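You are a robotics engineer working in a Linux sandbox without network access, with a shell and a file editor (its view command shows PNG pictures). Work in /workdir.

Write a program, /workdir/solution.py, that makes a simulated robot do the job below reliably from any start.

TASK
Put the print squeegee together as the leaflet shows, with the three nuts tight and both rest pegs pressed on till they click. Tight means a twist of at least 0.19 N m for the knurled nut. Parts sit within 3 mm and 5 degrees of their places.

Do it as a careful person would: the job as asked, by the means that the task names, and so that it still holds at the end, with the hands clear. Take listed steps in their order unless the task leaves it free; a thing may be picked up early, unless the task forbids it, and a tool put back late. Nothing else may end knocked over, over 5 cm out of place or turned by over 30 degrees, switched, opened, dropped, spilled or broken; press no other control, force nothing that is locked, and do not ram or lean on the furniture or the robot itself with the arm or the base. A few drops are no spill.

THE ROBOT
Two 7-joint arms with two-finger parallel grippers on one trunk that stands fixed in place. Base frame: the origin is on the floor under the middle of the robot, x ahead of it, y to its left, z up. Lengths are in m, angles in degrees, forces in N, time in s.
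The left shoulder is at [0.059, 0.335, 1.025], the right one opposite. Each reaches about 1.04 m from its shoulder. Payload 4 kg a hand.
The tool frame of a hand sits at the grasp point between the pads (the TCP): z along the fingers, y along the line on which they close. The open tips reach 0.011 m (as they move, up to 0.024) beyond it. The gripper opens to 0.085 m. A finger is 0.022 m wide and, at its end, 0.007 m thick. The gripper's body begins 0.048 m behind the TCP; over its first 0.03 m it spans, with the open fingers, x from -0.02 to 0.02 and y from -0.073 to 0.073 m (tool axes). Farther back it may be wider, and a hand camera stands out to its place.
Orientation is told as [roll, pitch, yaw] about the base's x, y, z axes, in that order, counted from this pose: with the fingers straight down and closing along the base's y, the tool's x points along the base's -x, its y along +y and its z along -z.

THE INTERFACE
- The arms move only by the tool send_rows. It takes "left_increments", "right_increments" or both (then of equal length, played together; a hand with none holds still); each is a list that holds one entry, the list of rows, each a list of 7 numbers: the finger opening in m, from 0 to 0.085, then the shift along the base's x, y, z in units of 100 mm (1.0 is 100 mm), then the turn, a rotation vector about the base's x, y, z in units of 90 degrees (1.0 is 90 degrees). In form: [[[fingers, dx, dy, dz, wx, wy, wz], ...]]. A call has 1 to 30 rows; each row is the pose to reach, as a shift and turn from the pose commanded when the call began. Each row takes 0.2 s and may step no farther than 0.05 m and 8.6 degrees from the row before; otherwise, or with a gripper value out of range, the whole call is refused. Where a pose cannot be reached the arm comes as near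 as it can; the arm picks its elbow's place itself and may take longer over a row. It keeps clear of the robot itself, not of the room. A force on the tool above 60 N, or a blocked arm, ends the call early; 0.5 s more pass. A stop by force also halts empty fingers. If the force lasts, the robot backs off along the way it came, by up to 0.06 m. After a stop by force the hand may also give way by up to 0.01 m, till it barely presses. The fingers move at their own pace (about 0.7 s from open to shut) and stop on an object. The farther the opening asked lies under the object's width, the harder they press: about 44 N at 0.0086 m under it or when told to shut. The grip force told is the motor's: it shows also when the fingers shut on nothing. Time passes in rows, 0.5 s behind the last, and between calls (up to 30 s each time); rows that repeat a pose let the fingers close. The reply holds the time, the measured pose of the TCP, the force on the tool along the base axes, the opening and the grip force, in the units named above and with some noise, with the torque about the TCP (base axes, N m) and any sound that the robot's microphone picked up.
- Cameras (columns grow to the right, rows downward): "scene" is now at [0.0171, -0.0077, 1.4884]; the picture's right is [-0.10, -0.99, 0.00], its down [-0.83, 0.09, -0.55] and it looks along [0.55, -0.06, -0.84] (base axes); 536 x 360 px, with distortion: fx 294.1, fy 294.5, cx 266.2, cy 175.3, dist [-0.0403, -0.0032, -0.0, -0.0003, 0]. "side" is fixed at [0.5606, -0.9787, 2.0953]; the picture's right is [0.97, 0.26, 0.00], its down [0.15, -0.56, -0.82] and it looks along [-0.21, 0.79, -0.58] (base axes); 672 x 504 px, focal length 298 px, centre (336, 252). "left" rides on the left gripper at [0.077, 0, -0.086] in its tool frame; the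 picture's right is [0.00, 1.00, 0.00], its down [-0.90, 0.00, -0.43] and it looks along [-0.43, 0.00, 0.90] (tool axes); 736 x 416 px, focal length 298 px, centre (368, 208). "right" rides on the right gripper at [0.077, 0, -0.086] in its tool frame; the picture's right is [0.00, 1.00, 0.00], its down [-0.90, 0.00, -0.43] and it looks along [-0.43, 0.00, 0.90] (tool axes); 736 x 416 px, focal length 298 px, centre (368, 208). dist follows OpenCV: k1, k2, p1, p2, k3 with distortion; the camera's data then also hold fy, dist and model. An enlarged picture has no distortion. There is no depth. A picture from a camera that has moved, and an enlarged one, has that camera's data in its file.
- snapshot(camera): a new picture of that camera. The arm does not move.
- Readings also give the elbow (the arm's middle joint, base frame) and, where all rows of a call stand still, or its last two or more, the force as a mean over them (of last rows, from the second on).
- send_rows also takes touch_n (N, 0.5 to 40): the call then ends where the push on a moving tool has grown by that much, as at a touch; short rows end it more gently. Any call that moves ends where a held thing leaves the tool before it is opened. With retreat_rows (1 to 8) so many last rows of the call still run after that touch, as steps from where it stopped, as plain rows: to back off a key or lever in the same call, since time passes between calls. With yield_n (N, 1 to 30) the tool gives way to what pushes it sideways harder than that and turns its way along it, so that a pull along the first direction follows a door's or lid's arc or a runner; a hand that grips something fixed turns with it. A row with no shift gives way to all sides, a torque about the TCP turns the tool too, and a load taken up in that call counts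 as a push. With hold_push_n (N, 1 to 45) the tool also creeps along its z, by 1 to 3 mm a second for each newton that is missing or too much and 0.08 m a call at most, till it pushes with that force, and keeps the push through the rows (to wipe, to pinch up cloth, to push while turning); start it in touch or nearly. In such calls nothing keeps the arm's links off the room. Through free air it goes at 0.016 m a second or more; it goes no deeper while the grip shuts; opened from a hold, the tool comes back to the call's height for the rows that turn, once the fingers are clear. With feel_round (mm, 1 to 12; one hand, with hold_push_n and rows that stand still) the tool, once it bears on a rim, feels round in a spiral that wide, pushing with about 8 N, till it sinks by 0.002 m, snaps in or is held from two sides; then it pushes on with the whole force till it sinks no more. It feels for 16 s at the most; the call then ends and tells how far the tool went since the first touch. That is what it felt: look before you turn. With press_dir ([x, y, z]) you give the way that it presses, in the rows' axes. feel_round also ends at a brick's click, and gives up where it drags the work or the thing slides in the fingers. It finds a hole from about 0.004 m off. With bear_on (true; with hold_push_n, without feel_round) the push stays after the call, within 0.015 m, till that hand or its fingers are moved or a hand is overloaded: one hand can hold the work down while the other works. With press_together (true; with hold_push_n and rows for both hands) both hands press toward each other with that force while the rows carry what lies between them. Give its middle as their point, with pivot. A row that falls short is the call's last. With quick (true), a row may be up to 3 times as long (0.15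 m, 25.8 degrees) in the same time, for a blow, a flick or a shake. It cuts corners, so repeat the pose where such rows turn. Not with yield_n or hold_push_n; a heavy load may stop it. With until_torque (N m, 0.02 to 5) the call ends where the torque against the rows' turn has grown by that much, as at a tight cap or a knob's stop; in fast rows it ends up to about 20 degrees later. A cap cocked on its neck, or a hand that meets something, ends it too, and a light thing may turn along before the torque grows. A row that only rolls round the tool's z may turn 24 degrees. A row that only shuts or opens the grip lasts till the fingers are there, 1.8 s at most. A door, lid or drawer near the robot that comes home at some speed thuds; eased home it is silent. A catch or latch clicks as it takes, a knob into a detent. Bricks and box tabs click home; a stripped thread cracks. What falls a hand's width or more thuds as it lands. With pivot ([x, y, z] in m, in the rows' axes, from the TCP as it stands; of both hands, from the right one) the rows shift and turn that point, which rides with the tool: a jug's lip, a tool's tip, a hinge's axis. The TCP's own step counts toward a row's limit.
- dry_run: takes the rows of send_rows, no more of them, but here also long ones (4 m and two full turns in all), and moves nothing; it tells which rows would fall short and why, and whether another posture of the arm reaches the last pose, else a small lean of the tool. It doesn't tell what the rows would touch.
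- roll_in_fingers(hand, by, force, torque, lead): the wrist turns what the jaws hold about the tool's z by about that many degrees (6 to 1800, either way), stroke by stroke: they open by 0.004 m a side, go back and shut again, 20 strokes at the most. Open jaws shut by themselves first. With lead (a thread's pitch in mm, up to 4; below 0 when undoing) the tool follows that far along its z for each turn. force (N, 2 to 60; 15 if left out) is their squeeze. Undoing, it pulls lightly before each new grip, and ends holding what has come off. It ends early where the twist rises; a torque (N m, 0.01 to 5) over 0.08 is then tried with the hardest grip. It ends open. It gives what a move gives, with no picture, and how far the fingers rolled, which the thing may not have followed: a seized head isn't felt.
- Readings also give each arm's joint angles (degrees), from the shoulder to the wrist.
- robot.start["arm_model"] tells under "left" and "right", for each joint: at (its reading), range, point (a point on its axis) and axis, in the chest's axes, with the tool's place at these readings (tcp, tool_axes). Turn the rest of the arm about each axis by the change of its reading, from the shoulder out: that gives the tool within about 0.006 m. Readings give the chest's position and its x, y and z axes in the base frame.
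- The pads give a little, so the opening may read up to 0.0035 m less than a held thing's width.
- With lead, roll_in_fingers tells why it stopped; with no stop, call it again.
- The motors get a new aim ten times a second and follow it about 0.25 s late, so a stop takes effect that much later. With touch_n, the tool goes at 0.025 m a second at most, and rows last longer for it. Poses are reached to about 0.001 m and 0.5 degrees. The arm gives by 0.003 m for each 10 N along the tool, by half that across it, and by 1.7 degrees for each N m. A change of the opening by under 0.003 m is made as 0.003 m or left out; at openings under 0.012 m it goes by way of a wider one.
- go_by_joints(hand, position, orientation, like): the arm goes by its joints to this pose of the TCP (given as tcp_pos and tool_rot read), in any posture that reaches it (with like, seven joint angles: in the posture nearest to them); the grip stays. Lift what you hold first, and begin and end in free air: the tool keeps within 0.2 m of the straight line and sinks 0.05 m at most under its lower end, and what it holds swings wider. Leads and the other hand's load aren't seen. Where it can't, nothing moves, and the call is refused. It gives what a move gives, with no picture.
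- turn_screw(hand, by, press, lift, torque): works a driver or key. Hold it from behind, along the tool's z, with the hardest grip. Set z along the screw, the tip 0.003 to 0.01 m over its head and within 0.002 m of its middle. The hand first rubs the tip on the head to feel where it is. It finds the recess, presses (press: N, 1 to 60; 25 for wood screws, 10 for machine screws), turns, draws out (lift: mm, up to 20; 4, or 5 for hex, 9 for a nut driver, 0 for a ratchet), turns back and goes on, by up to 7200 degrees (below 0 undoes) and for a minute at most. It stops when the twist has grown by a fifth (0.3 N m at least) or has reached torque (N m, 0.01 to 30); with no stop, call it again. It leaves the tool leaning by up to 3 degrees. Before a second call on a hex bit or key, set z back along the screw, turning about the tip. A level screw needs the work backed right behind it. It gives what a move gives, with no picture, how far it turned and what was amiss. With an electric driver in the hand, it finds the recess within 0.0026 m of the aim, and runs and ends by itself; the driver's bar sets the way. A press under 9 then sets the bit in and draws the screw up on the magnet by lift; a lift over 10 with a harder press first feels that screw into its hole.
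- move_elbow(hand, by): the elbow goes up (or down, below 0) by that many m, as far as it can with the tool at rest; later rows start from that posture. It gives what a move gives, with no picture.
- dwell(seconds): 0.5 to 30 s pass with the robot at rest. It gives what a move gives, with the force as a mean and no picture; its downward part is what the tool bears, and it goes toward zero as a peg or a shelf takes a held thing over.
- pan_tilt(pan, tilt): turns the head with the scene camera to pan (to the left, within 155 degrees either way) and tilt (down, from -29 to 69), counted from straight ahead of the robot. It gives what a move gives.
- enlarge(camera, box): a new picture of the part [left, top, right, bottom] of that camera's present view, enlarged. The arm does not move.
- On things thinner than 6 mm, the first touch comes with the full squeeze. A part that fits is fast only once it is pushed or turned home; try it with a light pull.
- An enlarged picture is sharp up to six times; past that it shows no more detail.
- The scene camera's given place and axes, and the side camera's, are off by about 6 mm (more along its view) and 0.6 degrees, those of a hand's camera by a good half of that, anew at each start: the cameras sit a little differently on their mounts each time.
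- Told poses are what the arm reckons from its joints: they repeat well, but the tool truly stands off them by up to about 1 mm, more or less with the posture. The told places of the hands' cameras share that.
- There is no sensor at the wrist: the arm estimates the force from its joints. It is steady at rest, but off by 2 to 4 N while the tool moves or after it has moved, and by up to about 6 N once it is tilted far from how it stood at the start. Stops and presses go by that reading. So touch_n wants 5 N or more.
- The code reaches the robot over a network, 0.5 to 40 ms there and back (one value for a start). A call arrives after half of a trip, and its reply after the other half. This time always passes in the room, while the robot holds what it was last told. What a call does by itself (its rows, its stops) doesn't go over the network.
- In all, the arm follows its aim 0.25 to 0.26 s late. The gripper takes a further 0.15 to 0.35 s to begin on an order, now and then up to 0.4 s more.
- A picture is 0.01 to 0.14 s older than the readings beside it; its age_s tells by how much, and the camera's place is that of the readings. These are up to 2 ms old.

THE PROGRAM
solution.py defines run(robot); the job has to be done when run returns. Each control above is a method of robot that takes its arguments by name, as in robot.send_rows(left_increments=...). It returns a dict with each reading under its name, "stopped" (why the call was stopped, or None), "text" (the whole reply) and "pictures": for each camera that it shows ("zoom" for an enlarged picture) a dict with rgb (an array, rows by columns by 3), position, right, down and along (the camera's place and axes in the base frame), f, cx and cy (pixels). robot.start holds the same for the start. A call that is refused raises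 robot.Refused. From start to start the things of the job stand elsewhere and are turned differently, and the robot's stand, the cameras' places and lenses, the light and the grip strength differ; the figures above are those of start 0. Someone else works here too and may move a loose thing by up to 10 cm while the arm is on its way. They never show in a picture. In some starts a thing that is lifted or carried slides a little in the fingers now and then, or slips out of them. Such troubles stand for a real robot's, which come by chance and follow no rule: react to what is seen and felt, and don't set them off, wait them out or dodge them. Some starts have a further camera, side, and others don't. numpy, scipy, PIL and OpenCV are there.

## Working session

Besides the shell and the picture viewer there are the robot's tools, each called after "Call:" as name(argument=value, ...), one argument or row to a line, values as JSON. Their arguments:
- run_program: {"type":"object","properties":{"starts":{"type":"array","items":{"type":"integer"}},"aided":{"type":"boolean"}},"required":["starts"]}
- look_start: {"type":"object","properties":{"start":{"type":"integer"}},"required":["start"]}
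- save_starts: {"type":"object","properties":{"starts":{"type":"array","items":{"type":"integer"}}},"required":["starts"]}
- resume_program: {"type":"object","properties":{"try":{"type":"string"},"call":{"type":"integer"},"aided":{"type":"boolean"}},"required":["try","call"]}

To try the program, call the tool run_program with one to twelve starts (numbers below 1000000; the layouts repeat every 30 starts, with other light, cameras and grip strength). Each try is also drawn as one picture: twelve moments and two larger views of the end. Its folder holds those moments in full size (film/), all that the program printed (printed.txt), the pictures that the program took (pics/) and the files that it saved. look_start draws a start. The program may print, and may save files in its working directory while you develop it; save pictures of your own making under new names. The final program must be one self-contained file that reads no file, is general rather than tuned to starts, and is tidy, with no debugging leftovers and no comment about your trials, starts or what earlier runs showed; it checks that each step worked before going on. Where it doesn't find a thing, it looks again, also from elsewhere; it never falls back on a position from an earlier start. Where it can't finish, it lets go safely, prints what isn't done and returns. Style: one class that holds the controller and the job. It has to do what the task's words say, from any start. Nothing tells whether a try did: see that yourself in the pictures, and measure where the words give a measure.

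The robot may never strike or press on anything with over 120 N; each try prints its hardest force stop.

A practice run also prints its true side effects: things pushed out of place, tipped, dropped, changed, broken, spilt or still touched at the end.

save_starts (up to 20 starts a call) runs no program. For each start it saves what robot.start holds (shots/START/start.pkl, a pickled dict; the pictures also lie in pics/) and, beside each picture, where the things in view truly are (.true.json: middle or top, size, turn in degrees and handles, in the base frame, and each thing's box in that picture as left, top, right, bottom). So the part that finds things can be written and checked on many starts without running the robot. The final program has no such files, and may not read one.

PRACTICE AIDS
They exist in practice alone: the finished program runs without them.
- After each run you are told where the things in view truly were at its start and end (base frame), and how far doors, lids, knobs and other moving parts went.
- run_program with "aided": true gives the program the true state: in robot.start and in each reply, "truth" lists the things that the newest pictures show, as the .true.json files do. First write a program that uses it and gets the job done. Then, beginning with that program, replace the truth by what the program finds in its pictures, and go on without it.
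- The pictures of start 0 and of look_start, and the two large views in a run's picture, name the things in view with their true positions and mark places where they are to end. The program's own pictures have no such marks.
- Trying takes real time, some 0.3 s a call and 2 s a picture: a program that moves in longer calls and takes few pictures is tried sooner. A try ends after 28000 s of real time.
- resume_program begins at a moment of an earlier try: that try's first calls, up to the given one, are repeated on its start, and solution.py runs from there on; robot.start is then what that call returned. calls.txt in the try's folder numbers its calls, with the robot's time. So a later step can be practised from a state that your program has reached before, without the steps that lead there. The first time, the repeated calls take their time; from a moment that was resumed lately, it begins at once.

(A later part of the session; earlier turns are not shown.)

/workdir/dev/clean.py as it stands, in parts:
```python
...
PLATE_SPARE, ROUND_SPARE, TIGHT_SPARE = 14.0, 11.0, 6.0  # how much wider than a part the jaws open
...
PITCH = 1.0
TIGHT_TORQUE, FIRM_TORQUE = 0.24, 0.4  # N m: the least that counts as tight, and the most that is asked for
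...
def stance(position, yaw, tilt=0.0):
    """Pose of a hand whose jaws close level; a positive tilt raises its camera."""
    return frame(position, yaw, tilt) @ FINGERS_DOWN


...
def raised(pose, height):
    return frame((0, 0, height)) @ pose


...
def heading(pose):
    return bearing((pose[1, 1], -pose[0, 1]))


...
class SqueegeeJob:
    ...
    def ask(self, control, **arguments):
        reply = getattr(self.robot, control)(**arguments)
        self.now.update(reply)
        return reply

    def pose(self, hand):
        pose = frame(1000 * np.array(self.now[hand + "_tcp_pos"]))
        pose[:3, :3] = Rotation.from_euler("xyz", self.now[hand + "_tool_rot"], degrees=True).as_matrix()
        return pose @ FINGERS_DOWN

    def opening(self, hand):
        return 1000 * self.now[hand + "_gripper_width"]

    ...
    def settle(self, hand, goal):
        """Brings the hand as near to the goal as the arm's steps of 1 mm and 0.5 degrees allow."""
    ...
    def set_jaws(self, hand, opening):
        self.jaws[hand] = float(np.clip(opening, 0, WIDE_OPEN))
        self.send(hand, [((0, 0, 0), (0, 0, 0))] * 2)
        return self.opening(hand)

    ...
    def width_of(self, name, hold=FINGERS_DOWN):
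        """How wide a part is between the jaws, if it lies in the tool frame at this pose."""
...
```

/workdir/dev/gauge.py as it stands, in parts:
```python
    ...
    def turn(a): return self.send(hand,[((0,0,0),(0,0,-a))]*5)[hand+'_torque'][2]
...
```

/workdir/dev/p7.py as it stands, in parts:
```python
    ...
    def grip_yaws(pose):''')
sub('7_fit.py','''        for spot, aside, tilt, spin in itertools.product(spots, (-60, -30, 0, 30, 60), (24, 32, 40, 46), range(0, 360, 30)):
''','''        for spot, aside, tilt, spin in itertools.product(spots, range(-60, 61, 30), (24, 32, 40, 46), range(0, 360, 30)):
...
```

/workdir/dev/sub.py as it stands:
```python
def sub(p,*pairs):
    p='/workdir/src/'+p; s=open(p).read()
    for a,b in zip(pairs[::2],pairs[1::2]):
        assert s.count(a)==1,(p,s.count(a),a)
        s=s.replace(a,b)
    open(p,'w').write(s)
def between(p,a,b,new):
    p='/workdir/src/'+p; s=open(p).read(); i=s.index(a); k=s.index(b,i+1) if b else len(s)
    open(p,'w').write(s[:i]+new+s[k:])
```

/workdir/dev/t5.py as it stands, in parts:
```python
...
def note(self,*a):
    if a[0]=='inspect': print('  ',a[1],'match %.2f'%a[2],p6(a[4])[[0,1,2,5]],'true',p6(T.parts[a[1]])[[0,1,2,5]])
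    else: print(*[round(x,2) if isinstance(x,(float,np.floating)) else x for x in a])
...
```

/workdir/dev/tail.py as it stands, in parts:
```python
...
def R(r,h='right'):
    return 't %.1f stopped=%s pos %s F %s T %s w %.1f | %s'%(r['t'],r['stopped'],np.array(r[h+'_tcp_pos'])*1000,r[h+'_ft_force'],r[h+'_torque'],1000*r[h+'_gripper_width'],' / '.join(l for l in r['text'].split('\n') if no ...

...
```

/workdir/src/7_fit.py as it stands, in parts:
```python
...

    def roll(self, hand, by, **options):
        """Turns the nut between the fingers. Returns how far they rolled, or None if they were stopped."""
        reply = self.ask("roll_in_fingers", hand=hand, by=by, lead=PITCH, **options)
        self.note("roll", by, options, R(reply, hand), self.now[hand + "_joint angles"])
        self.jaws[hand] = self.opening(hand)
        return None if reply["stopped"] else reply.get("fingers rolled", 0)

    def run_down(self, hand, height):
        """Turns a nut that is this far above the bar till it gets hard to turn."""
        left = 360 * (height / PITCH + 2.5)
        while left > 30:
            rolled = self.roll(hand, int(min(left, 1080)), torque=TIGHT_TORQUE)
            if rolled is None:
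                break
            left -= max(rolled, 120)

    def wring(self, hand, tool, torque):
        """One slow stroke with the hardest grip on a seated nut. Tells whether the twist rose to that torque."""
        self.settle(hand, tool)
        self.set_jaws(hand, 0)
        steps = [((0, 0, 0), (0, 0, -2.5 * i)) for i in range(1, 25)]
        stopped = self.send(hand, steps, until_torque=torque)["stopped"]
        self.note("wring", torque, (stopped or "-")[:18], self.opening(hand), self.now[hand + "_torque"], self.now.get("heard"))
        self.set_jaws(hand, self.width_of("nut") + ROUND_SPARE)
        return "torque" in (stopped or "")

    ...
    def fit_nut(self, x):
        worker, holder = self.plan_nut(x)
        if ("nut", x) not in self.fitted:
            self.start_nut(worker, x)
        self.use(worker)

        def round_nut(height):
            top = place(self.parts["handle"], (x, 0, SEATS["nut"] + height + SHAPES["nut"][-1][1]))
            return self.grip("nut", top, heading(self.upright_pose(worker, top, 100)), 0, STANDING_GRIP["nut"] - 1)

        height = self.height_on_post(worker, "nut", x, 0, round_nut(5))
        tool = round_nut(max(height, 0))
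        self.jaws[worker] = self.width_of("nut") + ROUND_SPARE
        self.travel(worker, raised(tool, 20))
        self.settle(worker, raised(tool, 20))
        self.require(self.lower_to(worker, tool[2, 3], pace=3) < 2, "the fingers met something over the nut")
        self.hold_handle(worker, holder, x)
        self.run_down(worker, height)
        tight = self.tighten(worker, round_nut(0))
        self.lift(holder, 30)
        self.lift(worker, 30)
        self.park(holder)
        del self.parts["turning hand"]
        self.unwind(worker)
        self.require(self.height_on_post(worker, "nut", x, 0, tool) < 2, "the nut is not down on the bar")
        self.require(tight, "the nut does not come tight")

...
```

```bash
cd /workdir && python3 - <<'E'
import sys; sys.path.insert(0,'dev')
from sub import *
between('7_fit.py','    def roll(self','    def wring(self','''    def roll(self, hand, by, **options):
        """Turns the nut and leaves the fingers open. Returns how far they rolled, or None if the nut stopped them."""
        reply = self.ask("roll_in_fingers", hand=hand, by=by, lead=PITCH, **options)
        self.note("roll", by, options, R(reply, hand), self.now[hand + "_joint angles"])
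        self.set_jaws(hand, max(self.opening(hand), self.width_of("nut") + ROUND_SPARE))
        return reply.get("fingers rolled", 0) if "nothing" in (reply["stopped"] or "nothing") else None

    def run_down(self, hand, seated, height):
        """Turns a nut that is this far above the bar till it gets hard to turn.

        The hand creeps upward as it rolls, so it is set back on the nut after every turn and a half.
        """
        while height > -2.5:
            rolled = self.roll(hand, 540, torque=TIGHT_TORQUE)
            if rolled is None:
                break
            height -= PITCH * max(rolled, 120) / 360
            self.settle(hand, stance(raised(seated, max(height, 0))[:3, 3], heading(self.pose(hand))))

''')
sub('7_fit.py','self.run_down(worker, height)','self.run_down(worker, round_nut(0), height)',
'''        return reply.get("fingers rolled", 0) if "nothing" in (reply["stopped"] or "nothing") else None
''','''        stopped = reply["stopped"]
        return None if stopped and "nothing" not in stopped else reply.get("fingers rolled", 0)
''')
E
dev/mk.sh dev/full.py
```

```text
(no output)
```

Call:
run_program(
  starts=[124,136],
)

```text
start 124: the program ran to its end; ended at 1316 s after 525 calls; force stops 0; side effects: none; picture: runs/067_start124/film.png
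truly, at the start (base frame, m): squeegee handle middle [0.667, 0.006, 0.757], turned 134.0 degrees; squeegee rubber middle [0.613, -0.069, 0.756], turned -40.0 degrees; clamp bar middle [0.77, 0.093, 0.755], turned -48.0 degrees; knurled nut middle [0.617, -0.186, 0.747], turned -50.0 degrees; knurled nut middle [0.758, -0.17, 0.747], turned 14.0 degrees; knurled nut middle [0.505, -0.063, 0.747], turned 12.0 degrees; rest peg middle [0.557, 0.23, 0.749], turned -173.0 degrees; rest peg middle [0.722, 0.05, 0.749], turned -156.0 degrees; batten rest middle [0.613, -0.069, 0.746], turned -40.0 degrees; batten rest middle [0.77, 0.093, 0.746], turned -48.0 degrees; leaflet middle [0.906, 0.171, 0.873], turned -45.0 degrees; motor plug middle [0.795, -0.317, 0.746], turned 45.0 degrees
truly, at the end (base frame, m): squeegee handle middle [0.597, 0.066, 0.757], turned 131.0 degrees; squeegee rubber middle [0.621, 0.087, 0.752], turned 131.0 degrees; clamp bar middle [0.612, 0.08, 0.76], turned -49.0 degrees; knurled nut middle [0.613, 0.08, 0.771], turned -117.0 degrees; knurled nut middle [0.554, 0.148, 0.771], turned 2.0 degrees; knurled nut middle [0.672, 0.012, 0.771], turned -6.0 degrees; rest peg middle [0.554, 0.089, 0.776], turned 90.0 degrees; rest peg middle [0.613, 0.021, 0.776], turned 87.0 degrees
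The squeegee is put together.

start 136: the program ran to its end; ended at 1390 s after 528 calls; force stops 0; side effects: none; picture: runs/067_start136/film.png
truly, at the start (base frame, m): squeegee handle middle [0.663, -0.056, 0.757], turned -41.0 degrees; squeegee rubber middle [0.474, -0.118, 0.756], turned -44.0 degrees; clamp bar middle [0.681, 0.056, 0.755], turned -38.0 degrees; knurled nut middle [0.681, -0.306, 0.747], turned 94.0 degrees; knurled nut middle [0.64, -0.222, 0.747], turned -38.0 degrees; knurled nut middle [0.557, -0.101, 0.747], turned -138.0 degrees; rest peg middle [0.451, 0.113, 0.749], turned -73.0 degrees; rest peg middle [0.463, 0.003, 0.749], turned -79.0 degrees; batten rest middle [0.474, -0.118, 0.746], turned -44.0 degrees; batten rest middle [0.681, 0.056, 0.746], turned -38.0 degrees; leaflet middle [0.855, 0.148, 0.873], turned -33.0 degrees
truly, at the end (base frame, m): squeegee handle middle [0.657, -0.059, 0.757], turned -41.0 degrees; squeegee rubber middle [0.636, -0.084, 0.752], turned -41.0 degrees; clamp bar middle [0.643, -0.076, 0.76], turned -41.0 degrees; knurled nut middle [0.711, -0.134, 0.771], turned -56.0 degrees; knurled nut middle [0.643, -0.075, 0.771], turned -101.0 degrees; knurled nut middle [0.575, -0.016, 0.771], turned 148.0 degrees; rest peg middle [0.702, -0.076, 0.776], turned 179.0 degrees; rest peg middle [0.634, -0.017, 0.776], turned -148.0 degrees; wired breadboard middle [0.746, 0.654, 0.91], turned -33.0 degrees; motor plug middle [0.724, -0.388, 0.746], turned 45.0 degrees; wire reel middle [0.693, 0.792, 0.914], turned -45.0 degrees; motor plug middle [0.772, -0.391, 0.746], turned 45.0 degrees; batten rest middle [0.474, -0.118, 0.746], turned -44.0 degrees
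Setback: the right arm was stopped on its way: stopped in row 20 (right hand): the held thing left the tool; the commanded pose is now the measured one
The squeegee is put together.
```

```bash
cd /workdir && for d in runs/067_*; do grep -h " roll [0-9]* {'torque" $d/out.txt | sed -E "s/.*stopped=(.*) pos \[ *([-0-9.]+) +([-0-9.]+) +([-0-9.]+) *\].*rolled: ([0-9.]+) \/ strokes: ([0-9]+).*/\4(\5,\6)/" | tr '\n' ' ' && echo $d; grep -h "wring\|inspect_nut.jpg" $d/out.txt | cut -c1-110; done; grep -n -B12 -A30 SETBACK runs/067_start136/out.txt | cut -c1-200 | grep -v guess
```

```text
796.8(540.0,4) 794.4(540.0,4) 794.7(505.0,5) 795.8(540.0,4) 795.(540.0,5) 792.3(507.0,6) 795.8(540.0,4) 795.5(540.0,4) 793.9(505.0,5) runs/067_start124
 332.6 v28_inspect_nut.jpg match 0.97 change [-0.05  0.1   5.15 -0.   -0.    0.  ] at [674.92  15.26 768.39  -
 501.8 wring 0.24 stopped in row 8 ( 24.3 [-0.05, -0.18, -0.09] None
 509.3 wring 0.4 stopped in row 8 ( 24.3 [0.27, 0.19, 0.06] None
 516.4 wring 0.4 stopped in row 10  24.3 [0.09, 0.05, -0.06] None
 527.9 wring 0.4 - 24.8 [0.02, -0.17, 0.21] None
 541.8 v30_inspect_nut.jpg match 0.97 change [-0.01 -0.05  0.71 -0.   -0.    0.  ] at [672.74  13.88 764.06  -
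 614.0 v37_inspect_nut.jpg match 0.99 change [-0.05 -0.2   5.02  0.   -0.   -0.  ] at [612.42  78.8  768.45  -
 782.0 wring 0.24 stopped in row 6 ( 24.3 [-0.18, -0.09, 0.15] None
 793.9 wring 0.4 - 24.8 [0.08, -0.07, 0.19] None
 805.5 wring 0.4 stopped in row 19  24.3 [-0.21, -0.38, 0.16] None
 820.9 wring 0.4 - 24.8 [-0.04, -0.41, 0.26] None
 835.0 v39_inspect_nut.jpg match 0.97 change [ 0.03 -0.18  0.19  0.   -0.   -0.  ] at [612.86  77.81 763.42  -
 928.4 v47_inspect_nut.jpg match 0.96 change [-0.04 -0.07  3.8   0.   -0.   -0.  ] at [551.32 146.42 766.45  -
1094.3 wring 0.24 stopped in row 6 ( 24.3 [0.14, 0.07, -0.21] None
1106.9 wring 0.4 - 24.8 [-0.1, -0.06, -0.04] None
1114.6 wring 0.4 stopped in row 7 ( 24.3 [0.18, -0.05, 0.06] None
1125.4 wring 0.4 - 24.8 [-0.12, -0.38, 0.05] None
1138.8 v49_inspect_nut.jpg match 0.95 change [-0.02 -0.13 -0.51  0.   -0.   -0.  ] at [552.07 147.47 762.17  -
797.8(540.0,4) 795.4(540.0,4) 793.9(505.0,5) 796.6(540.0,4) 795.(540.0,5) 793.3(507.0,6) 796.3(540.0,4) 793.6(540.0,5) 791.9(505.0,6) runs/067_start136
 283.6 v25_inspect_nut.jpg match 1.00 change [ 0.09 -0.05  5.23  0.    0.   -0.  ] at [582.06 -12.29 769.48   
 452.8 wring 0.24 stopped in row 6 ( 24.3 [0.04, 0.02, -0.11] None
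 462.2 wring 0.4 stopped in row 8 ( 24.3 [-0.16, 0.12, -0.04] None
 473.2 wring 0.4 stopped in row 21  24.3 [-0.24, 0.06, 0.08] None
 486.8 wring 0.4 - 24.7 [-0.01, -0.23, 0.15] None
 499.8 v27_inspect_nut.jpg match 0.97 change [-0.04  0.05  0.61 -0.   -0.   -0.  ] at [583.06 -12.1  764.74  -
 567.6 v34_inspect_nut.jpg match 1.00 change [ 0.09  0.04  4.66  0.    0.   -0.  ] at [647.21 -70.75 768.49  -
 730.6 wring 0.24 stopped in row 2 ( 24.7 [-0.18, 0.19, -0.04] None
 741.4 wring 0.4 - 24.3 [0.35, 0.01, 0.38] None
 751.4 wring 0.4 stopped in row 14  24.3 [-0.07, 0.02, -0.01] None
 759.8 wring 0.4 stopped in row 14  24.3 [-0.06, 0.19, 0.09] None
 772.8 v36_inspect_nut.jpg match 0.99 change [ 0.    0.03 -0.02 -0.    0.    0.  ] at [646.94 -71.75 764.07  -
 843.3 v43_inspect_nut.jpg match 0.98 change [ 0.06  0.13  4.21 -0.    0.    0.  ] at [ 713.49 -131.96  768.37
1006.7 wring 0.24 stopped in row 2 ( 24.7 [-0.38, -0.15, -0.09] None
1014.1 wring 0.4 stopped in row 12  24.3 [0.16, 0.02, -0.11] None
1025.2 wring 0.4 - 24.3 [0.0, 0.04, 0.26] None
1038.2 wring 0.4 stopped in row 14  24.3 [0.03, -0.05, -0.07] None
1049.9 v45_inspect_nut.jpg match 0.97 change [-0.01  0.13  0.05 -0.    0.    0.  ] at [ 713.53 -133.09  763.89
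167-1171.7 pressed -0.66 [-1.8, -1.4, 37.5] None
168-1180.0    touch 8.75 19.8 [2.1, -1.3, 0.6] [('heard', 'snap')]
169-1181.6    touch 8.75 0.0 [1.6, -0.6, 0.5] [('heard', 'snap')]
170-1183.8 pressed -0.35 [-0.7, -1.5, 12.8] None
171-1185.1 peg gap -0.31
172-1185.1 STEP ['peg', 45.0]
173-1192.8    fits 3.05 90.43
174-1192.8 v55_inspect_peg1.jpg match 1.00 change [ 0.47 11.58  7.22 72.8   0.12  0.42] at [447.13 125.34 748.48 178.9   89.57 106.1 ]
175-1200.8    fits 3.0 90.27
176-1200.8 v56_inspect_peg1.jpg match 0.95 change [-0.65 -0.02  0.76 -0.58 -0.17  0.03] at [447.34 124.6  749.12 171.11  89.73  98.89]
177-1200.8 shift peg 1 right 11.0 90.27 0.27 [479.97  35.95 739.99]
178-1211.4 gripped peg 1 17.5 35.0
179:1217.5 SETBACK the right arm was stopped on its way: stopped in row 20 (right hand): the held thing left the tool; the commanded pose is now the measured one ['fit_part', 'fit_peg', 'push_peg', 't
180-1226.0 UNFLIP [-73.5, 57.6, -101.4, 101.3, 55.6, 93.5, 78.1] [ 409.3 -499.9  969.8   -0.2    0.4  -69.9]
181-1231.9 leaflet 0.6433911
182-1240.5 v57_inspect_handle.jpg match 0.94 change [-0. -0.  0. -0.  0.  0.] at [645.31 -75.3  739.92   0.     0.01 -40.81]
183-1240.5    [0.94, 0.94, 0.51, 0.25, 0.29, 0.28]
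189-1240.5 survey [] {'leaflet': [806.0, 76.0, 740.0], 'rest of rubber': [482.0, -111.0, 740.0], 'rest of bar': [682.0, 57.0, 740.0], 'handle': [645.0, -75.0, 740.0], 'peg 1': [502.0, -23.0, 749.0]}
190-1245.8    fits 3.05 90.59
191-1245.8 v58_inspect_peg1.jpg match 1.00 change [  0.93 -12.58  10.52 -89.1    0.08  -0.58] at [512.03 -35.92 748.02 172.95  89.41 -97.95]
192-1254.1    fits 3.05 90.31
193-1254.1 v59_inspect_peg1.jpg match 1.00 change [-1.04 -0.01  0.55 -0.15 -0.27 -0.08] at [ 512.05  -35.36  749.05 -179.62   89.69  -90.38]
194-1254.1 shift peg 1 left 6.0 90.31 90.31 [480.    24.   749.06]
195-1261.9 gripped peg 1 23.6 35.0
196-1269.0    touch 7.99 13.0 [0.0, 0.3, 0.8] [('heard', 'snap')]
197-1270.5    touch 7.99 0.0 [0.9, 0.5, 1.3] [('heard', 'snap')]
198-1270.5 set down -1.01
199-1277.5    fits 3.05 90.31
200-1277.5 v60_inspect_peg1.jpg match 1.00 change [-1.06  0.2  -0.38  0.06  0.1  -0.26] at [479.63  23.8  749.1  172.46  89.69 -97.46]
201-1277.5 shift peg 1 left 11.0 90.31 0.31 [479.94  36.   739.99]
202-1288.6 gripped peg 1 17.5 34.1
203-1302.9    touch 9.41 11.6 [0.7, 0.7, 4.5] [('heard', 'snap')]
204-1304.5    touch 9.61 -0.2 [-0.2, 0.0, 4.3] [('heard', 'snap')]
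205-1304.5 set down 0.61
206-1315.0 UNFLIP [-72.0, 62.9, -107.3, 101.9, 59.7, 99.2, 73.6] [409.5 500.4 969.6  -0.3  -0.1  69.8]
207-1325.0    fits 3.01 0.0
208-1325.0 v61_inspect_peg1.jpg match 0.98 change [-1.44  0.22 -1.3   0.35 -0.21  0.01] at [479.2   35.44 739.34  -0.     0.    -0.  ]
209-1329.7 v62_inspect_peg1.jpg match 0.97 change [-0.23 -0.28 -0.   -0.    0.   -0.  ] at [478.97  35.16 739.34  -0.     0.    -0.  ]
```

```bash
cd /workdir && python3 dev/strip.py && cp dev/clean.py solution.py && md5sum solution.py && rm -rf src_067 && cp -r src src_067
```

```text
2023 lines False False
21f28ed3df7bfb528d52ec6433cd8334  solution.py
```

Call:
run_program(
  starts=[122,125,128,131,134,137,140,143,146,149],
)

```text
start 122: the program ran to its end; ended at 1335 s after 534 calls; force stops 0; side effects: none; picture: runs/068_start122/film.png
truly, at the start (base frame, m): squeegee handle middle [0.576, -0.034, 0.757], turned -38.0 degrees; squeegee rubber middle [0.504, -0.155, 0.756], turned -54.0 degrees; clamp bar middle [0.7, -0.011, 0.755], turned -42.0 degrees; knurled nut middle [0.671, -0.332, 0.747], turned 102.0 degrees; knurled nut middle [0.711, -0.226, 0.747], turned 81.0 degrees; knurled nut middle [0.836, -0.189, 0.747], turned 103.0 degrees; rest peg middle [0.462, 0.137, 0.749], turned -138.0 degrees; rest peg middle [0.382, 0.031, 0.749], turned 149.0 degrees; batten rest middle [0.504, -0.155, 0.746], turned -54.0 degrees; leaflet middle [0.807, 0.114, 0.873], turned -44.0 degrees; batten rest middle [0.7, -0.011, 0.746], turned -42.0 degrees; motor plug middle [0.689, -0.423, 0.746], turned 45.0 degrees; motor plug middle [0.733, -0.379, 0.746], turned 45.0 degrees; motor plug middle [0.777, -0.335, 0.746], turned 45.0 degrees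; motor plug middle [0.78, -0.383, 0.746], turned 45.0 degrees
truly, at the end (base frame, m): squeegee handle middle [0.575, -0.036, 0.757], turned -39.0 degrees; squeegee rubber middle [0.555, -0.061, 0.752], turned -39.0 degrees; clamp bar middle [0.562, -0.052, 0.76], turned -39.0 degrees; knurled nut middle [0.562, -0.052, 0.771], turned -5.0 degrees; knurled nut middle [0.492, 0.004, 0.771], turned 85.0 degrees; knurled nut middle [0.632, -0.109, 0.771], turned 89.0 degrees; rest peg middle [0.621, -0.051, 0.776], turned -86.0 degrees; rest peg middle [0.55, 0.006, 0.776], turned -11.0 degrees; wired breadboard middle [0.71, 0.619, 0.91], turned -33.0 degrees; wire reel middle [0.657, 0.757, 0.914], turned -45.0 degrees; motor plug middle [0.689, -0.423, 0.746], turned 45.0 degrees; motor plug middle [0.737, -0.426, 0.746], turned 45.0 degrees; motor plug middle [0.733, -0.379, 0.746], turned 45.0 degrees; batten rest middle [0.504, -0.155, 0.746], turned -54.0 degrees; wire reel middle [0.838, 0.536, 0.914], turned -45.0 degrees; motor plug middle [0.78, -0.383, 0.746], turned 45.0 degrees
The squeegee is put together.

start 125: the program ran to its end; ended at 1337 s after 547 calls; force stops 0; side effects: none; picture: runs/068_start125/film.png
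truly, at the start (base frame, m): squeegee handle middle [0.59, -0.018, 0.757], turned -42.0 degrees; squeegee rubber middle [0.505, -0.096, 0.756], turned -41.0 degrees; clamp bar middle [0.632, 0.079, 0.755], turned -48.0 degrees; knurled nut middle [0.709, -0.187, 0.747], turned 113.0 degrees; knurled nut middle [0.886, -0.097, 0.747], turned 98.0 degrees; knurled nut middle [0.749, -0.126, 0.747], turned 67.0 degrees; rest peg middle [0.515, 0.201, 0.749], turned 78.0 degrees; rest peg middle [0.498, 0.259, 0.749], turned -113.0 degrees; leaflet middle [0.74, 0.216, 0.873], turned -42.0 degrees; batten rest middle [0.505, -0.096, 0.746], turned -41.0 degrees; batten rest middle [0.632, 0.079, 0.746], turned -48.0 degrees; motor plug middle [0.689, -0.352, 0.746], turned 45.0 degrees; motor plug middle [0.733, -0.309, 0.746], turned 45.0 degrees; motor plug middle [0.777, -0.265, 0.746], turned 45.0 degrees; motor plug middle [0.736, -0.356, 0.746], turned 45.0 degrees; motor plug middle [0.78, -0.312, 0.746], turned 45.0 degrees
truly, at the end (base frame, m): squeegee handle middle [0.585, -0.018, 0.757], turned -44.0 degrees; squeegee rubber middle [0.564, -0.041, 0.752], turned -43.0 degrees; clamp bar middle [0.57, -0.033, 0.76], turned -43.0 degrees; knurled nut middle [0.571, -0.033, 0.771], turned 61.0 degrees; knurled nut middle [0.636, -0.095, 0.771], turned 4.0 degrees; knurled nut middle [0.506, 0.029, 0.771], turned 92.0 degrees; rest peg middle [0.63, -0.037, 0.776], turned 19.0 degrees; rest peg middle [0.564, 0.025, 0.776], turned 68.0 degrees; wired breadboard middle [0.711, 0.689, 0.91], turned -33.0 degrees; motor plug middle [0.689, -0.352, 0.746], turned 45.0 degrees; wire reel middle [0.658, 0.827, 0.914], turned -45.0 degrees; motor plug middle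 [0.736, -0.356, 0.746], turned 45.0 degrees; motor plug middle [0.733, -0.309, 0.746], turned 45.0 degrees; wire reel middle [0.838, 0.606, 0.914], turned -45.0 degrees
The squeegee is put together.

start 128: the program ran to its end; ended at 1402 s after 543 calls; force stops 0; side effects: none; picture: runs/068_start128/film.png
truly, at the start (base frame, m): squeegee handle middle [0.656, -0.185, 0.757], turned -42.0 degrees; squeegee rubber middle [0.544, -0.286, 0.756], turned -51.0 degrees; clamp bar middle [0.67, -0.057, 0.755], turned -47.0 degrees; knurled nut middle [0.898, -0.299, 0.747], turned -93.0 degrees; knurled nut middle [0.668, -0.303, 0.747], turned 142.0 degrees; knurled nut middle [0.842, -0.282, 0.747], turned -104.0 degrees; rest peg middle [0.488, -0.058, 0.749], turned 111.0 degrees; rest peg middle [0.432, -0.126, 0.749], turned 119.0 degrees; batten rest middle [0.544, -0.286, 0.746], turned -51.0 degrees; motor plug middle [0.725, -0.529, 0.746], turned 45.0 degrees; motor plug middle [0.768, -0.485, 0.746], turned 45.0 degrees; motor plug middle [0.812, -0.441, 0.746], turned 45.0 degrees; motor plug middle [0.772, -0.532, 0.746], turned 45.0 degrees; batten rest middle [0.67, -0.057, 0.746], turned -47.0 degrees; motor plug middle [0.816, -0.489, 0.746], turned 45.0 degrees
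truly, at the end (base frame, m): squeegee handle middle [0.656, -0.188, 0.757], turned -42.0 degrees; squeegee rubber middle [0.635, -0.212, 0.752], turned -42.0 degrees; clamp bar middle [0.643, -0.204, 0.76], turned -42.0 degrees; knurled nut middle [0.709, -0.263, 0.771], turned -139.0 degrees; knurled nut middle [0.575, -0.143, 0.771], turned 145.0 degrees; knurled nut middle [0.642, -0.203, 0.771], turned -156.0 degrees; rest peg middle [0.701, -0.205, 0.776], turned -20.0 degrees; rest peg middle [0.634, -0.145, 0.776], turned 30.0 degrees; wire reel middle [0.693, 0.651, 0.914], turned -45.0 degrees; batten rest middle [0.544, -0.285, 0.746], turned -50.0 degrees; wired breadboard middle [0.746, 0.513, 0.91], turned -33.0 degrees; motor plug middle [0.725, -0.529, 0.746], turned 45.0 degrees; motor plug middle [0.768, -0.485, 0.746], turned 45.0 degrees; motor plug middle [0.772, -0.532, 0.746], turned 45.0 degrees
The squeegee is put together.

start 131: the program ran to its end; ended at 1285 s after 513 calls; force stops 0; side effects: none; picture: runs/068_start131/film.png
truly, at the start (base frame, m): squeegee handle middle [0.614, 0.057, 0.757], turned -42.0 degrees; squeegee rubber middle [0.537, -0.061, 0.756], turned -45.0 degrees; clamp bar middle [0.717, 0.11, 0.755], turned -51.0 degrees; knurled nut middle [0.705, -0.097, 0.747], turned -104.0 degrees; knurled nut middle [0.683, -0.234, 0.747], turned -69.0 degrees; knurled nut middle [0.659, -0.173, 0.747], turned 94.0 degrees; rest peg middle [0.478, -0.09, 0.749], turned 68.0 degrees; rest peg middle [0.515, 0.053, 0.749], turned 22.0 degrees; batten rest middle [0.537, -0.061, 0.746], turned -45.0 degrees; motor plug middle [0.725, -0.317, 0.746], turned 45.0 degrees; motor plug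 middle [0.768, -0.273, 0.746], turned 45.0 degrees; motor plug middle [0.772, -0.32, 0.746], turned 45.0 degrees
truly, at the end (base frame, m): squeegee handle middle [0.613, 0.058, 0.757], turned -42.0 degrees; squeegee rubber middle [0.592, 0.033, 0.752], turned -42.0 degrees; clamp bar middle [0.599, 0.042, 0.76], turned -42.0 degrees; knurled nut middle [0.531, 0.102, 0.771], turned -90.0 degrees; knurled nut middle [0.666, -0.018, 0.771], turned 155.0 degrees; knurled nut middle [0.599, 0.042, 0.771], turned 49.0 degrees; rest peg middle [0.658, 0.04, 0.776], turned 103.0 degrees; rest peg middle [0.59, 0.1, 0.776], turned 90.0 degrees; wired breadboard middle [0.746, 0.725, 0.91], turned -33.0 degrees; motor plug middle [0.725, -0.317, 0.746], turned 45.0 degrees
The squeegee is put together.

start 134: the program ran to its end; ended at 1430 s after 602 calls; force stops 0; side effects: none; picture: runs/068_start134/film.png
truly, at the start (base frame, m): squeegee handle middle [0.582, 0.035, 0.757], turned -44.0 degrees; squeegee rubber middle [0.502, -0.092, 0.756], turned -45.0 degrees; clamp bar middle [0.691, 0.048, 0.755], turned -42.0 degrees; knurled nut middle [0.471, -0.145, 0.747], turned 174.0 degrees; knurled nut middle [0.844, -0.111, 0.747], turned 75.0 degrees; knurled nut middle [0.764, -0.123, 0.747], turned 167.0 degrees; rest peg middle [0.44, 0.058, 0.749], turned -125.0 degrees; rest peg middle [0.562, -0.054, 0.749], turned 0.0 degrees; batten rest middle [0.502, -0.092, 0.746], turned -45.0 degrees; motor plug middle [0.689, -0.352, 0.746], turned 45.0 degrees; motor plug middle [0.733, -0.308, 0.746], turned 45.0 degrees; motor plug middle [0.737, -0.356, 0.746], turned 45.0 degrees; motor plug middle [0.777, -0.265, 0.746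], turned 45.0 degrees; motor plug middle [0.78, -0.312, 0.746], turned 45.0 degrees; leaflet middle [0.814, 0.189, 0.873], turned -54.0 degrees; batten rest middle [0.691, 0.048, 0.746], turned -42.0 degrees
truly, at the end (base frame, m): squeegee handle middle [0.586, 0.035, 0.757], turned -44.0 degrees; squeegee rubber middle [0.565, 0.012, 0.752], turned -44.0 degrees; clamp bar middle [0.572, 0.019, 0.76], turned -44.0 degrees; knurled nut middle [0.507, 0.082, 0.771], turned 112.0 degrees; knurled nut middle [0.637, -0.042, 0.771], turned -27.0 degrees; knurled nut middle [0.572, 0.02, 0.771], turned 152.0 degrees; rest peg middle [0.566, 0.078, 0.776], turned -20.0 degrees; rest peg middle [0.631, 0.016, 0.776], turned 95.0 degrees; wired breadboard middle [0.71, 0.69, 0.91], turned -33.0 degrees; motor plug middle [0.689, -0.352, 0.746], turned 45.0 degrees; motor plug middle [0.737, -0.356, 0.746], turned 45.0 degrees; motor plug middle [0.733, -0.308, 0.746], turned 45.0 degrees; wire reel middle [0.838, 0.606, 0.914], turned -45.0 degrees
Setback: the nut 1 is not where it was seen
Setback: the right arm was stopped on its way: stopped in row 4 (right hand): the held thing left the tool; the commanded pose is now the measured one
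The squeegee is put together.

start 137: the program ran to its end; ended at 1352 s after 553 calls; force stops 0; side effects: none; picture: runs/068_start137/film.png
truly, at the start (base frame, m): squeegee handle middle [0.629, -0.017, 0.757], turned -42.0 degrees; squeegee rubber middle [0.562, -0.138, 0.756], turned -48.0 degrees; clamp bar middle [0.707, 0.059, 0.755], turned -30.0 degrees; knurled nut middle [0.741, -0.18, 0.747], turned -97.0 degrees; knurled nut middle [0.711, -0.228, 0.747], turned 134.0 degrees; knurled nut middle [0.813, -0.131, 0.747], turned 36.0 degrees; rest peg middle [0.359, -0.03, 0.749], turned 169.0 degrees; rest peg middle [0.423, -0.038, 0.749], turned 177.0 degrees; batten rest middle [0.562, -0.138, 0.746], turned -48.0 degrees; batten rest middle [0.707, 0.059, 0.746], turned -30.0 degrees; motor plug middle [0.725, -0.388, 0.746], turned 45.0 degrees; motor plug middle [0.768, -0.344, 0.746], turned 45.0 degrees
truly, at the end (base frame, m): squeegee handle middle [0.632, -0.016, 0.757], turned -42.0 degrees; squeegee rubber middle [0.611, -0.04, 0.752], turned -42.0 degrees; clamp bar middle [0.618, -0.031, 0.76], turned -42.0 degrees; knurled nut middle [0.552, 0.029, 0.771], turned -75.0 degrees; knurled nut middle [0.618, -0.032, 0.771], turned 85.0 degrees; knurled nut middle [0.685, -0.092, 0.771], turned -34.0 degrees; rest peg middle [0.61, 0.027, 0.776], turned 89.0 degrees; rest peg middle [0.677, -0.034, 0.776], turned 16.0 degrees; wired breadboard middle [0.746, 0.654, 0.91], turned -33.0 degrees; motor plug middle [0.725, -0.388, 0.746], turned 45.0 degrees; wire reel middle [0.693, 0.792, 0.914], turned -45.0 degrees; motor plug middle [0.772, -0.391, 0.746], turned 45.0 degrees
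Setback: the fingers missed the nut 3
The squeegee is put together.

start 140: the program ran to its end; ended at 1346 s after 540 calls; force stops 0; side effects: none; picture: runs/068_start140/film.png
truly, at the start (base frame, m): squeegee handle middle [0.621, -0.031, 0.757], turned -42.0 degrees; squeegee rubber middle [0.454, -0.02, 0.756], turned -57.0 degrees; clamp bar middle [0.626, 0.098, 0.755], turned -34.0 degrees; knurled nut middle [0.595, -0.15, 0.747], turned -10.0 degrees; knurled nut middle [0.839, -0.078, 0.747], turned 153.0 degrees; knurled nut middle [0.57, -0.218, 0.747], turned -129.0 degrees; rest peg middle [0.444, -0.122, 0.749], turned -123.0 degrees; rest peg middle [0.509, 0.111, 0.749], turned -86.0 degrees; motor plug middle [0.689, -0.352, 0.746], turned 45.0 degrees; motor plug middle [0.733, -0.308, 0.746], turned 45.0 degrees; motor plug middle [0.737, -0.356, 0.746], turned 45.0 degrees; motor plug middle [0.78, -0.312, 0.746], turned 45.0 degrees; motor plug middle [0.777, -0.265, 0.746], turned 45.0 degrees; batten rest middle [0.454, -0.02, 0.746], turned -57.0 degrees; batten rest middle [0.626, 0.098, 0.746], turned -34.0 degrees; leaflet middle [0.783, 0.19, 0.873], turned -40.0 degrees
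truly, at the end (base frame, m): squeegee handle middle [0.619, -0.03, 0.757], turned -42.0 degrees; squeegee rubber middle [0.597, -0.054, 0.752], turned -42.0 degrees; clamp bar middle [0.604, -0.046, 0.76], turned -42.0 degrees; knurled nut middle [0.538, 0.015, 0.771], turned -60.0 degrees; knurled nut middle [0.671, -0.106, 0.771], turned 83.0 degrees; knurled nut middle [0.604, -0.045, 0.771], turned 169.0 degrees; rest peg middle [0.663, -0.048, 0.776], turned 49.0 degrees; rest peg middle [0.597, 0.013, 0.776], turned -129.0 degrees; wired breadboard middle [0.71, 0.69, 0.91], turned -33.0 degrees; motor plug middle [0.689, -0.352, 0.746], turned 45.0 degrees; motor plug middle [0.737, -0.356, 0.746], turned 45.0 degrees; motor plug middle [0.733, -0.308, 0.746], turned 45.0 degrees; wire reel middle [0.838, 0.606, 0.914], turned -45.0 degrees
The squeegee is put together.

start 143: the program ran to its end; ended at 1313 s after 539 calls; force stops 0; side effects: none; picture: runs/068_start143/film.png
truly, at the start (base frame, m): squeegee handle middle [0.557, 0.003, 0.757], turned -45.0 degrees; squeegee rubber middle [0.515, -0.237, 0.756], turned -44.0 degrees; clamp bar middle [0.762, -0.099, 0.755], turned -48.0 degrees; knurled nut middle [0.736, -0.351, 0.747], turned -21.0 degrees; knurled nut middle [0.679, -0.226, 0.747], turned 64.0 degrees; knurled nut middle [0.753, -0.249, 0.747], turned -166.0 degrees; rest peg middle [0.545, -0.127, 0.749], turned 133.0 degrees; rest peg middle [0.576, 0.147, 0.749], turned 146.0 degrees; batten rest middle [0.515, -0.237, 0.746], turned -44.0 degrees; leaflet middle [0.878, 0.051, 0.873], turned -36.0 degrees; batten rest middle [0.762, -0.099, 0.746], turned -48.0 degrees; motor plug middle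 [0.724, -0.459, 0.746], turned 45.0 degrees; motor plug middle [0.768, -0.415, 0.746], turned 45.0 degrees
truly, at the end (base frame, m): squeegee handle middle [0.556, 0.0, 0.757], turned -47.0 degrees; squeegee rubber middle [0.533, -0.021, 0.752], turned -47.0 degrees; clamp bar middle [0.541, -0.014, 0.76], turned -47.0 degrees; knurled nut middle [0.541, -0.014, 0.771], turned -162.0 degrees; knurled nut middle [0.479, 0.051, 0.771], turned 51.0 degrees; knurled nut middle [0.603, -0.08, 0.771], turned 132.0 degrees; rest peg middle [0.599, -0.021, 0.776], turned -5.0 degrees; rest peg middle [0.538, 0.045, 0.776], turned 59.0 degrees; wired breadboard middle [0.746, 0.583, 0.91], turned -33.0 degrees; batten rest middle [0.515, -0.237, 0.746], turned -44.0 degrees; wire reel middle [0.693, 0.721, 0.914], turned -45.0 degrees; motor plug middle [0.724, -0.459, 0.746], turned 45.0 degrees; motor plug middle [0.772, -0.462, 0.746], turned 45.0 degrees; motor plug middle [0.768, -0.415, 0.746], turned 45.0 degrees
Setback: the nut 2 is not where it was seen
The squeegee is put together.

start 146: the program ran to its end; ended at 1361 s after 560 calls; force stops 0; side effects: none; picture: runs/068_start146/film.png
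truly, at the start (base frame, m): squeegee handle middle [0.615, -0.138, 0.757], turned -40.0 degrees; squeegee rubber middle [0.509, -0.255, 0.756], turned -45.0 degrees; clamp bar middle [0.676, -0.055, 0.755], turned -51.0 degrees; knurled nut middle [0.523, -0.166, 0.747], turned 109.0 degrees; knurled nut middle [0.762, -0.415, 0.747], turned 91.0 degrees; knurled nut middle [0.721, -0.34, 0.747], turned 76.0 degrees; rest peg middle [0.41, -0.091, 0.749], turned 115.0 degrees; rest peg middle [0.673, -0.386, 0.749], turned -41.0 degrees; batten rest middle [0.509, -0.255, 0.746], turned -45.0 degrees; motor plug middle [0.724, -0.529, 0.746], turned 45.0 degrees; batten rest middle [0.676, -0.055, 0.746], turned -51.0 degrees; motor plug middle [0.768, -0.485, 0.746], turned 45.0 degrees; motor plug middle [0.772, -0.533, 0.746], turned 45.0 degrees; motor plug middle [0.812, -0.442, 0.746], turned 45.0 degrees; motor plug middle [0.816, -0.489, 0.746], turned 45.0 degrees; leaflet middle [0.883, -0.018, 0.873], turned -51.0 degrees
truly, at the end (base frame, m): squeegee handle middle [0.614, -0.142, 0.757], turned -40.0 degrees; squeegee rubber middle [0.593, -0.166, 0.752], turned -39.0 degrees; clamp bar middle [0.601, -0.158, 0.76], turned -39.0 degrees; knurled nut middle [0.531, -0.101, 0.771], turned 107.0 degrees; knurled nut middle [0.67, -0.216, 0.771], turned 63.0 degrees; knurled nut middle [0.6, -0.158, 0.771], turned 13.0 degrees; rest peg middle [0.659, -0.158, 0.776], turned 30.0 degrees; rest peg middle [0.59, -0.1, 0.776], turned 83.0 degrees; wire reel middle [0.693, 0.651, 0.914], turned -45.0 degrees; wired breadboard middle [0.746, 0.513, 0.91], turned -33.0 degrees; batten rest middle [0.509, -0.255, 0.746], turned -45.0 degrees; motor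 plug middle [0.724, -0.529, 0.746], turned 45.0 degrees; motor plug middle [0.768, -0.485, 0.746], turned 45.0 degrees; motor plug middle [0.772, -0.533, 0.746], turned 45.0 degrees
Setback: the peg 1 is not where it was seen
The squeegee is put together.

start 149: the program ran to its end; ended at 1540 s after 645 calls; force stops 0; side effects: none; picture: runs/068_start149/film.png
truly, at the start (base frame, m): squeegee handle middle [0.63, -0.188, 0.757], turned -28.0 degrees; squeegee rubber middle [0.523, -0.286, 0.756], turned -43.0 degrees; clamp bar middle [0.704, -0.102, 0.755], turned -45.0 degrees; knurled nut middle [0.694, -0.394, 0.747], turned -14.0 degrees; knurled nut middle [0.827, -0.242, 0.747], turned 74.0 degrees; knurled nut middle [0.68, -0.455, 0.747], turned 58.0 degrees; rest peg middle [0.488, -0.035, 0.749], turned 74.0 degrees; rest peg middle [0.42, -0.042, 0.749], turned 134.0 degrees; batten rest middle [0.523, -0.286, 0.746], turned -43.0 degrees; batten rest middle [0.704, -0.102, 0.746], turned -45.0 degrees; motor plug middle [0.725, -0.529, 0.746], turned 45.0 degrees
truly, at the end (base frame, m): squeegee handle middle [0.63, -0.189, 0.757], turned -28.0 degrees; squeegee rubber middle [0.615, -0.216, 0.752], turned -28.0 degrees; clamp bar middle [0.621, -0.207, 0.76], turned -28.0 degrees; knurled nut middle [0.699, -0.25, 0.771], turned -95.0 degrees; knurled nut middle [0.541, -0.164, 0.771], turned 88.0 degrees; knurled nut middle [0.62, -0.207, 0.771], turned -18.0 degrees; rest peg middle [0.678, -0.195, 0.776], turned 130.0 degrees; rest peg middle [0.599, -0.152, 0.776], turned 45.0 degrees; wire reel middle [0.693, 0.651, 0.914], turned -45.0 degrees; batten rest middle [0.523, -0.286, 0.746], turned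 -43.0 degrees; wired breadboard middle [0.746, 0.513, 0.91], turned -33.0 degrees; motor plug middle [0.725, -0.529, 0.746], turned 45.0 degrees; motor plug middle [0.768, -0.485, 0.746], turned 45.0 degrees; motor plug middle [0.772, -0.532, 0.746], turned 45.0 degrees
Setback: the rubber is not where it was seen
Setback: the rubber is not where it was seen
Setback: the rubber is not where it was seen
Setback: the rubber is not where it was seen
Setback: the rubber is not where it was seen
Setback: the rubber is not where it was seen
Setback: the right arm was stopped on its way: stopped in row 4 (right hand): the held thing left the tool; the commanded pose is now the measured one
Setback: the bar has slipped in the fingers
Setback: the nut 1 is not where it was seen
The squeegee is put together.
```

```bash
cd /workdir && cp solution.py dev/clean_068.py && ls runs/068_start149/pics | grep -v json | head -60 | tr '\n' ' ' && grep -n "enlarge\|snapshot" runs/068_start149/calls.txt | head -50 | cut -d: -f2 | tr '\n' ';'
```

```text
000_left.png 000_right.png 000_scene.png 000_side.png 007_scene.png 009_zoom.png 012_zoom.png 014_zoom.png 016_zoom.png 020_zoom.png 024_zoom.png 028_zoom.png 032_zoom.png 035_zoom.png 039_zoom.png 043_zoom.png 047_zoom.png 054_zoom.png 057_zoom.png 061_zoom.png 065_zoom.png 069_zoom.png 073_zoom.png 077_zoom.png 080_zoom.png 085_zoom.png 087_zoom.png 090_zoom.png 093_zoom.png 095_zoom.png 097_zoom.png 102_zoom.png 107_zoom.png 109_zoom.png 112_zoom.png 114_zoom.png 119_zoom.png 123_zoom.png 126_zoom.png 128_zoom.png 130_zoom.png 135_zoom.png 139_zoom.png 142_zoom.png 144_zoom.png 146_zoom.png 151_zoom.png 155_zoom.png 158_zoom.png 160_zoom.png 162_zoom.png 166_zoom.png 171_zoom.png 173_zoom.png 175_zoom.png 177_zoom.png 182_zoom.png 186_zoom.png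 189_zoom.png 191_zoom.png 6 9.1 s snapshot;8 10.2 s enlarge;10 17.2 s enlarge;12 18.4 s enlarge;14 20.9 s enlarge;17 27.7 s enlarge;20 32.8 s enlarge;23 39.0 s enlarge;26 43.2 s enlarge;29 47.8 s enlarge;32 52.0 s enlarge;35 57.0 s enlarge;38 63.4 s enlarge;43 75.8 s enlarge;46 80.5 s enlarge;49 87.6 s enlarge;52 93.2 s enlarge;55 99.4 s enlarge;58 104.1 s enlarge;61 110.6 s enlarge;64 116.0 s enlarge;68 125.2 s enlarge;70 126.2 s enlarge;72 130.6 s enlarge;74 137.5 s enlarge;76 138.8 s enlarge;78 141.3 s enlarge;82 149.2 s enlarge;86 156.2 s enlarge;88 162.9 s enlarge;90 164.1 s enlarge;92 166.5 s enlarge;96 174.3 s enlarge;100 181.1 s enlarge;102 187.9 s enlarge;104 189.2 s enlarge;106 191.7 s enlarge;110 199.6 s enlarge;114 206.6 s enlarge;116 213.4 s enlarge;118 214.6 s enlarge;120 216.9 s enlarge;124 224.6 s enlarge;128 231.4 s enlarge;130 238.4 s enlarge;132 239.7 s enlarge;134 242.0 s enlarge;138 249.8 s enlarge;142 256.6 s enlarge;144 263.5 s enlarge;
```

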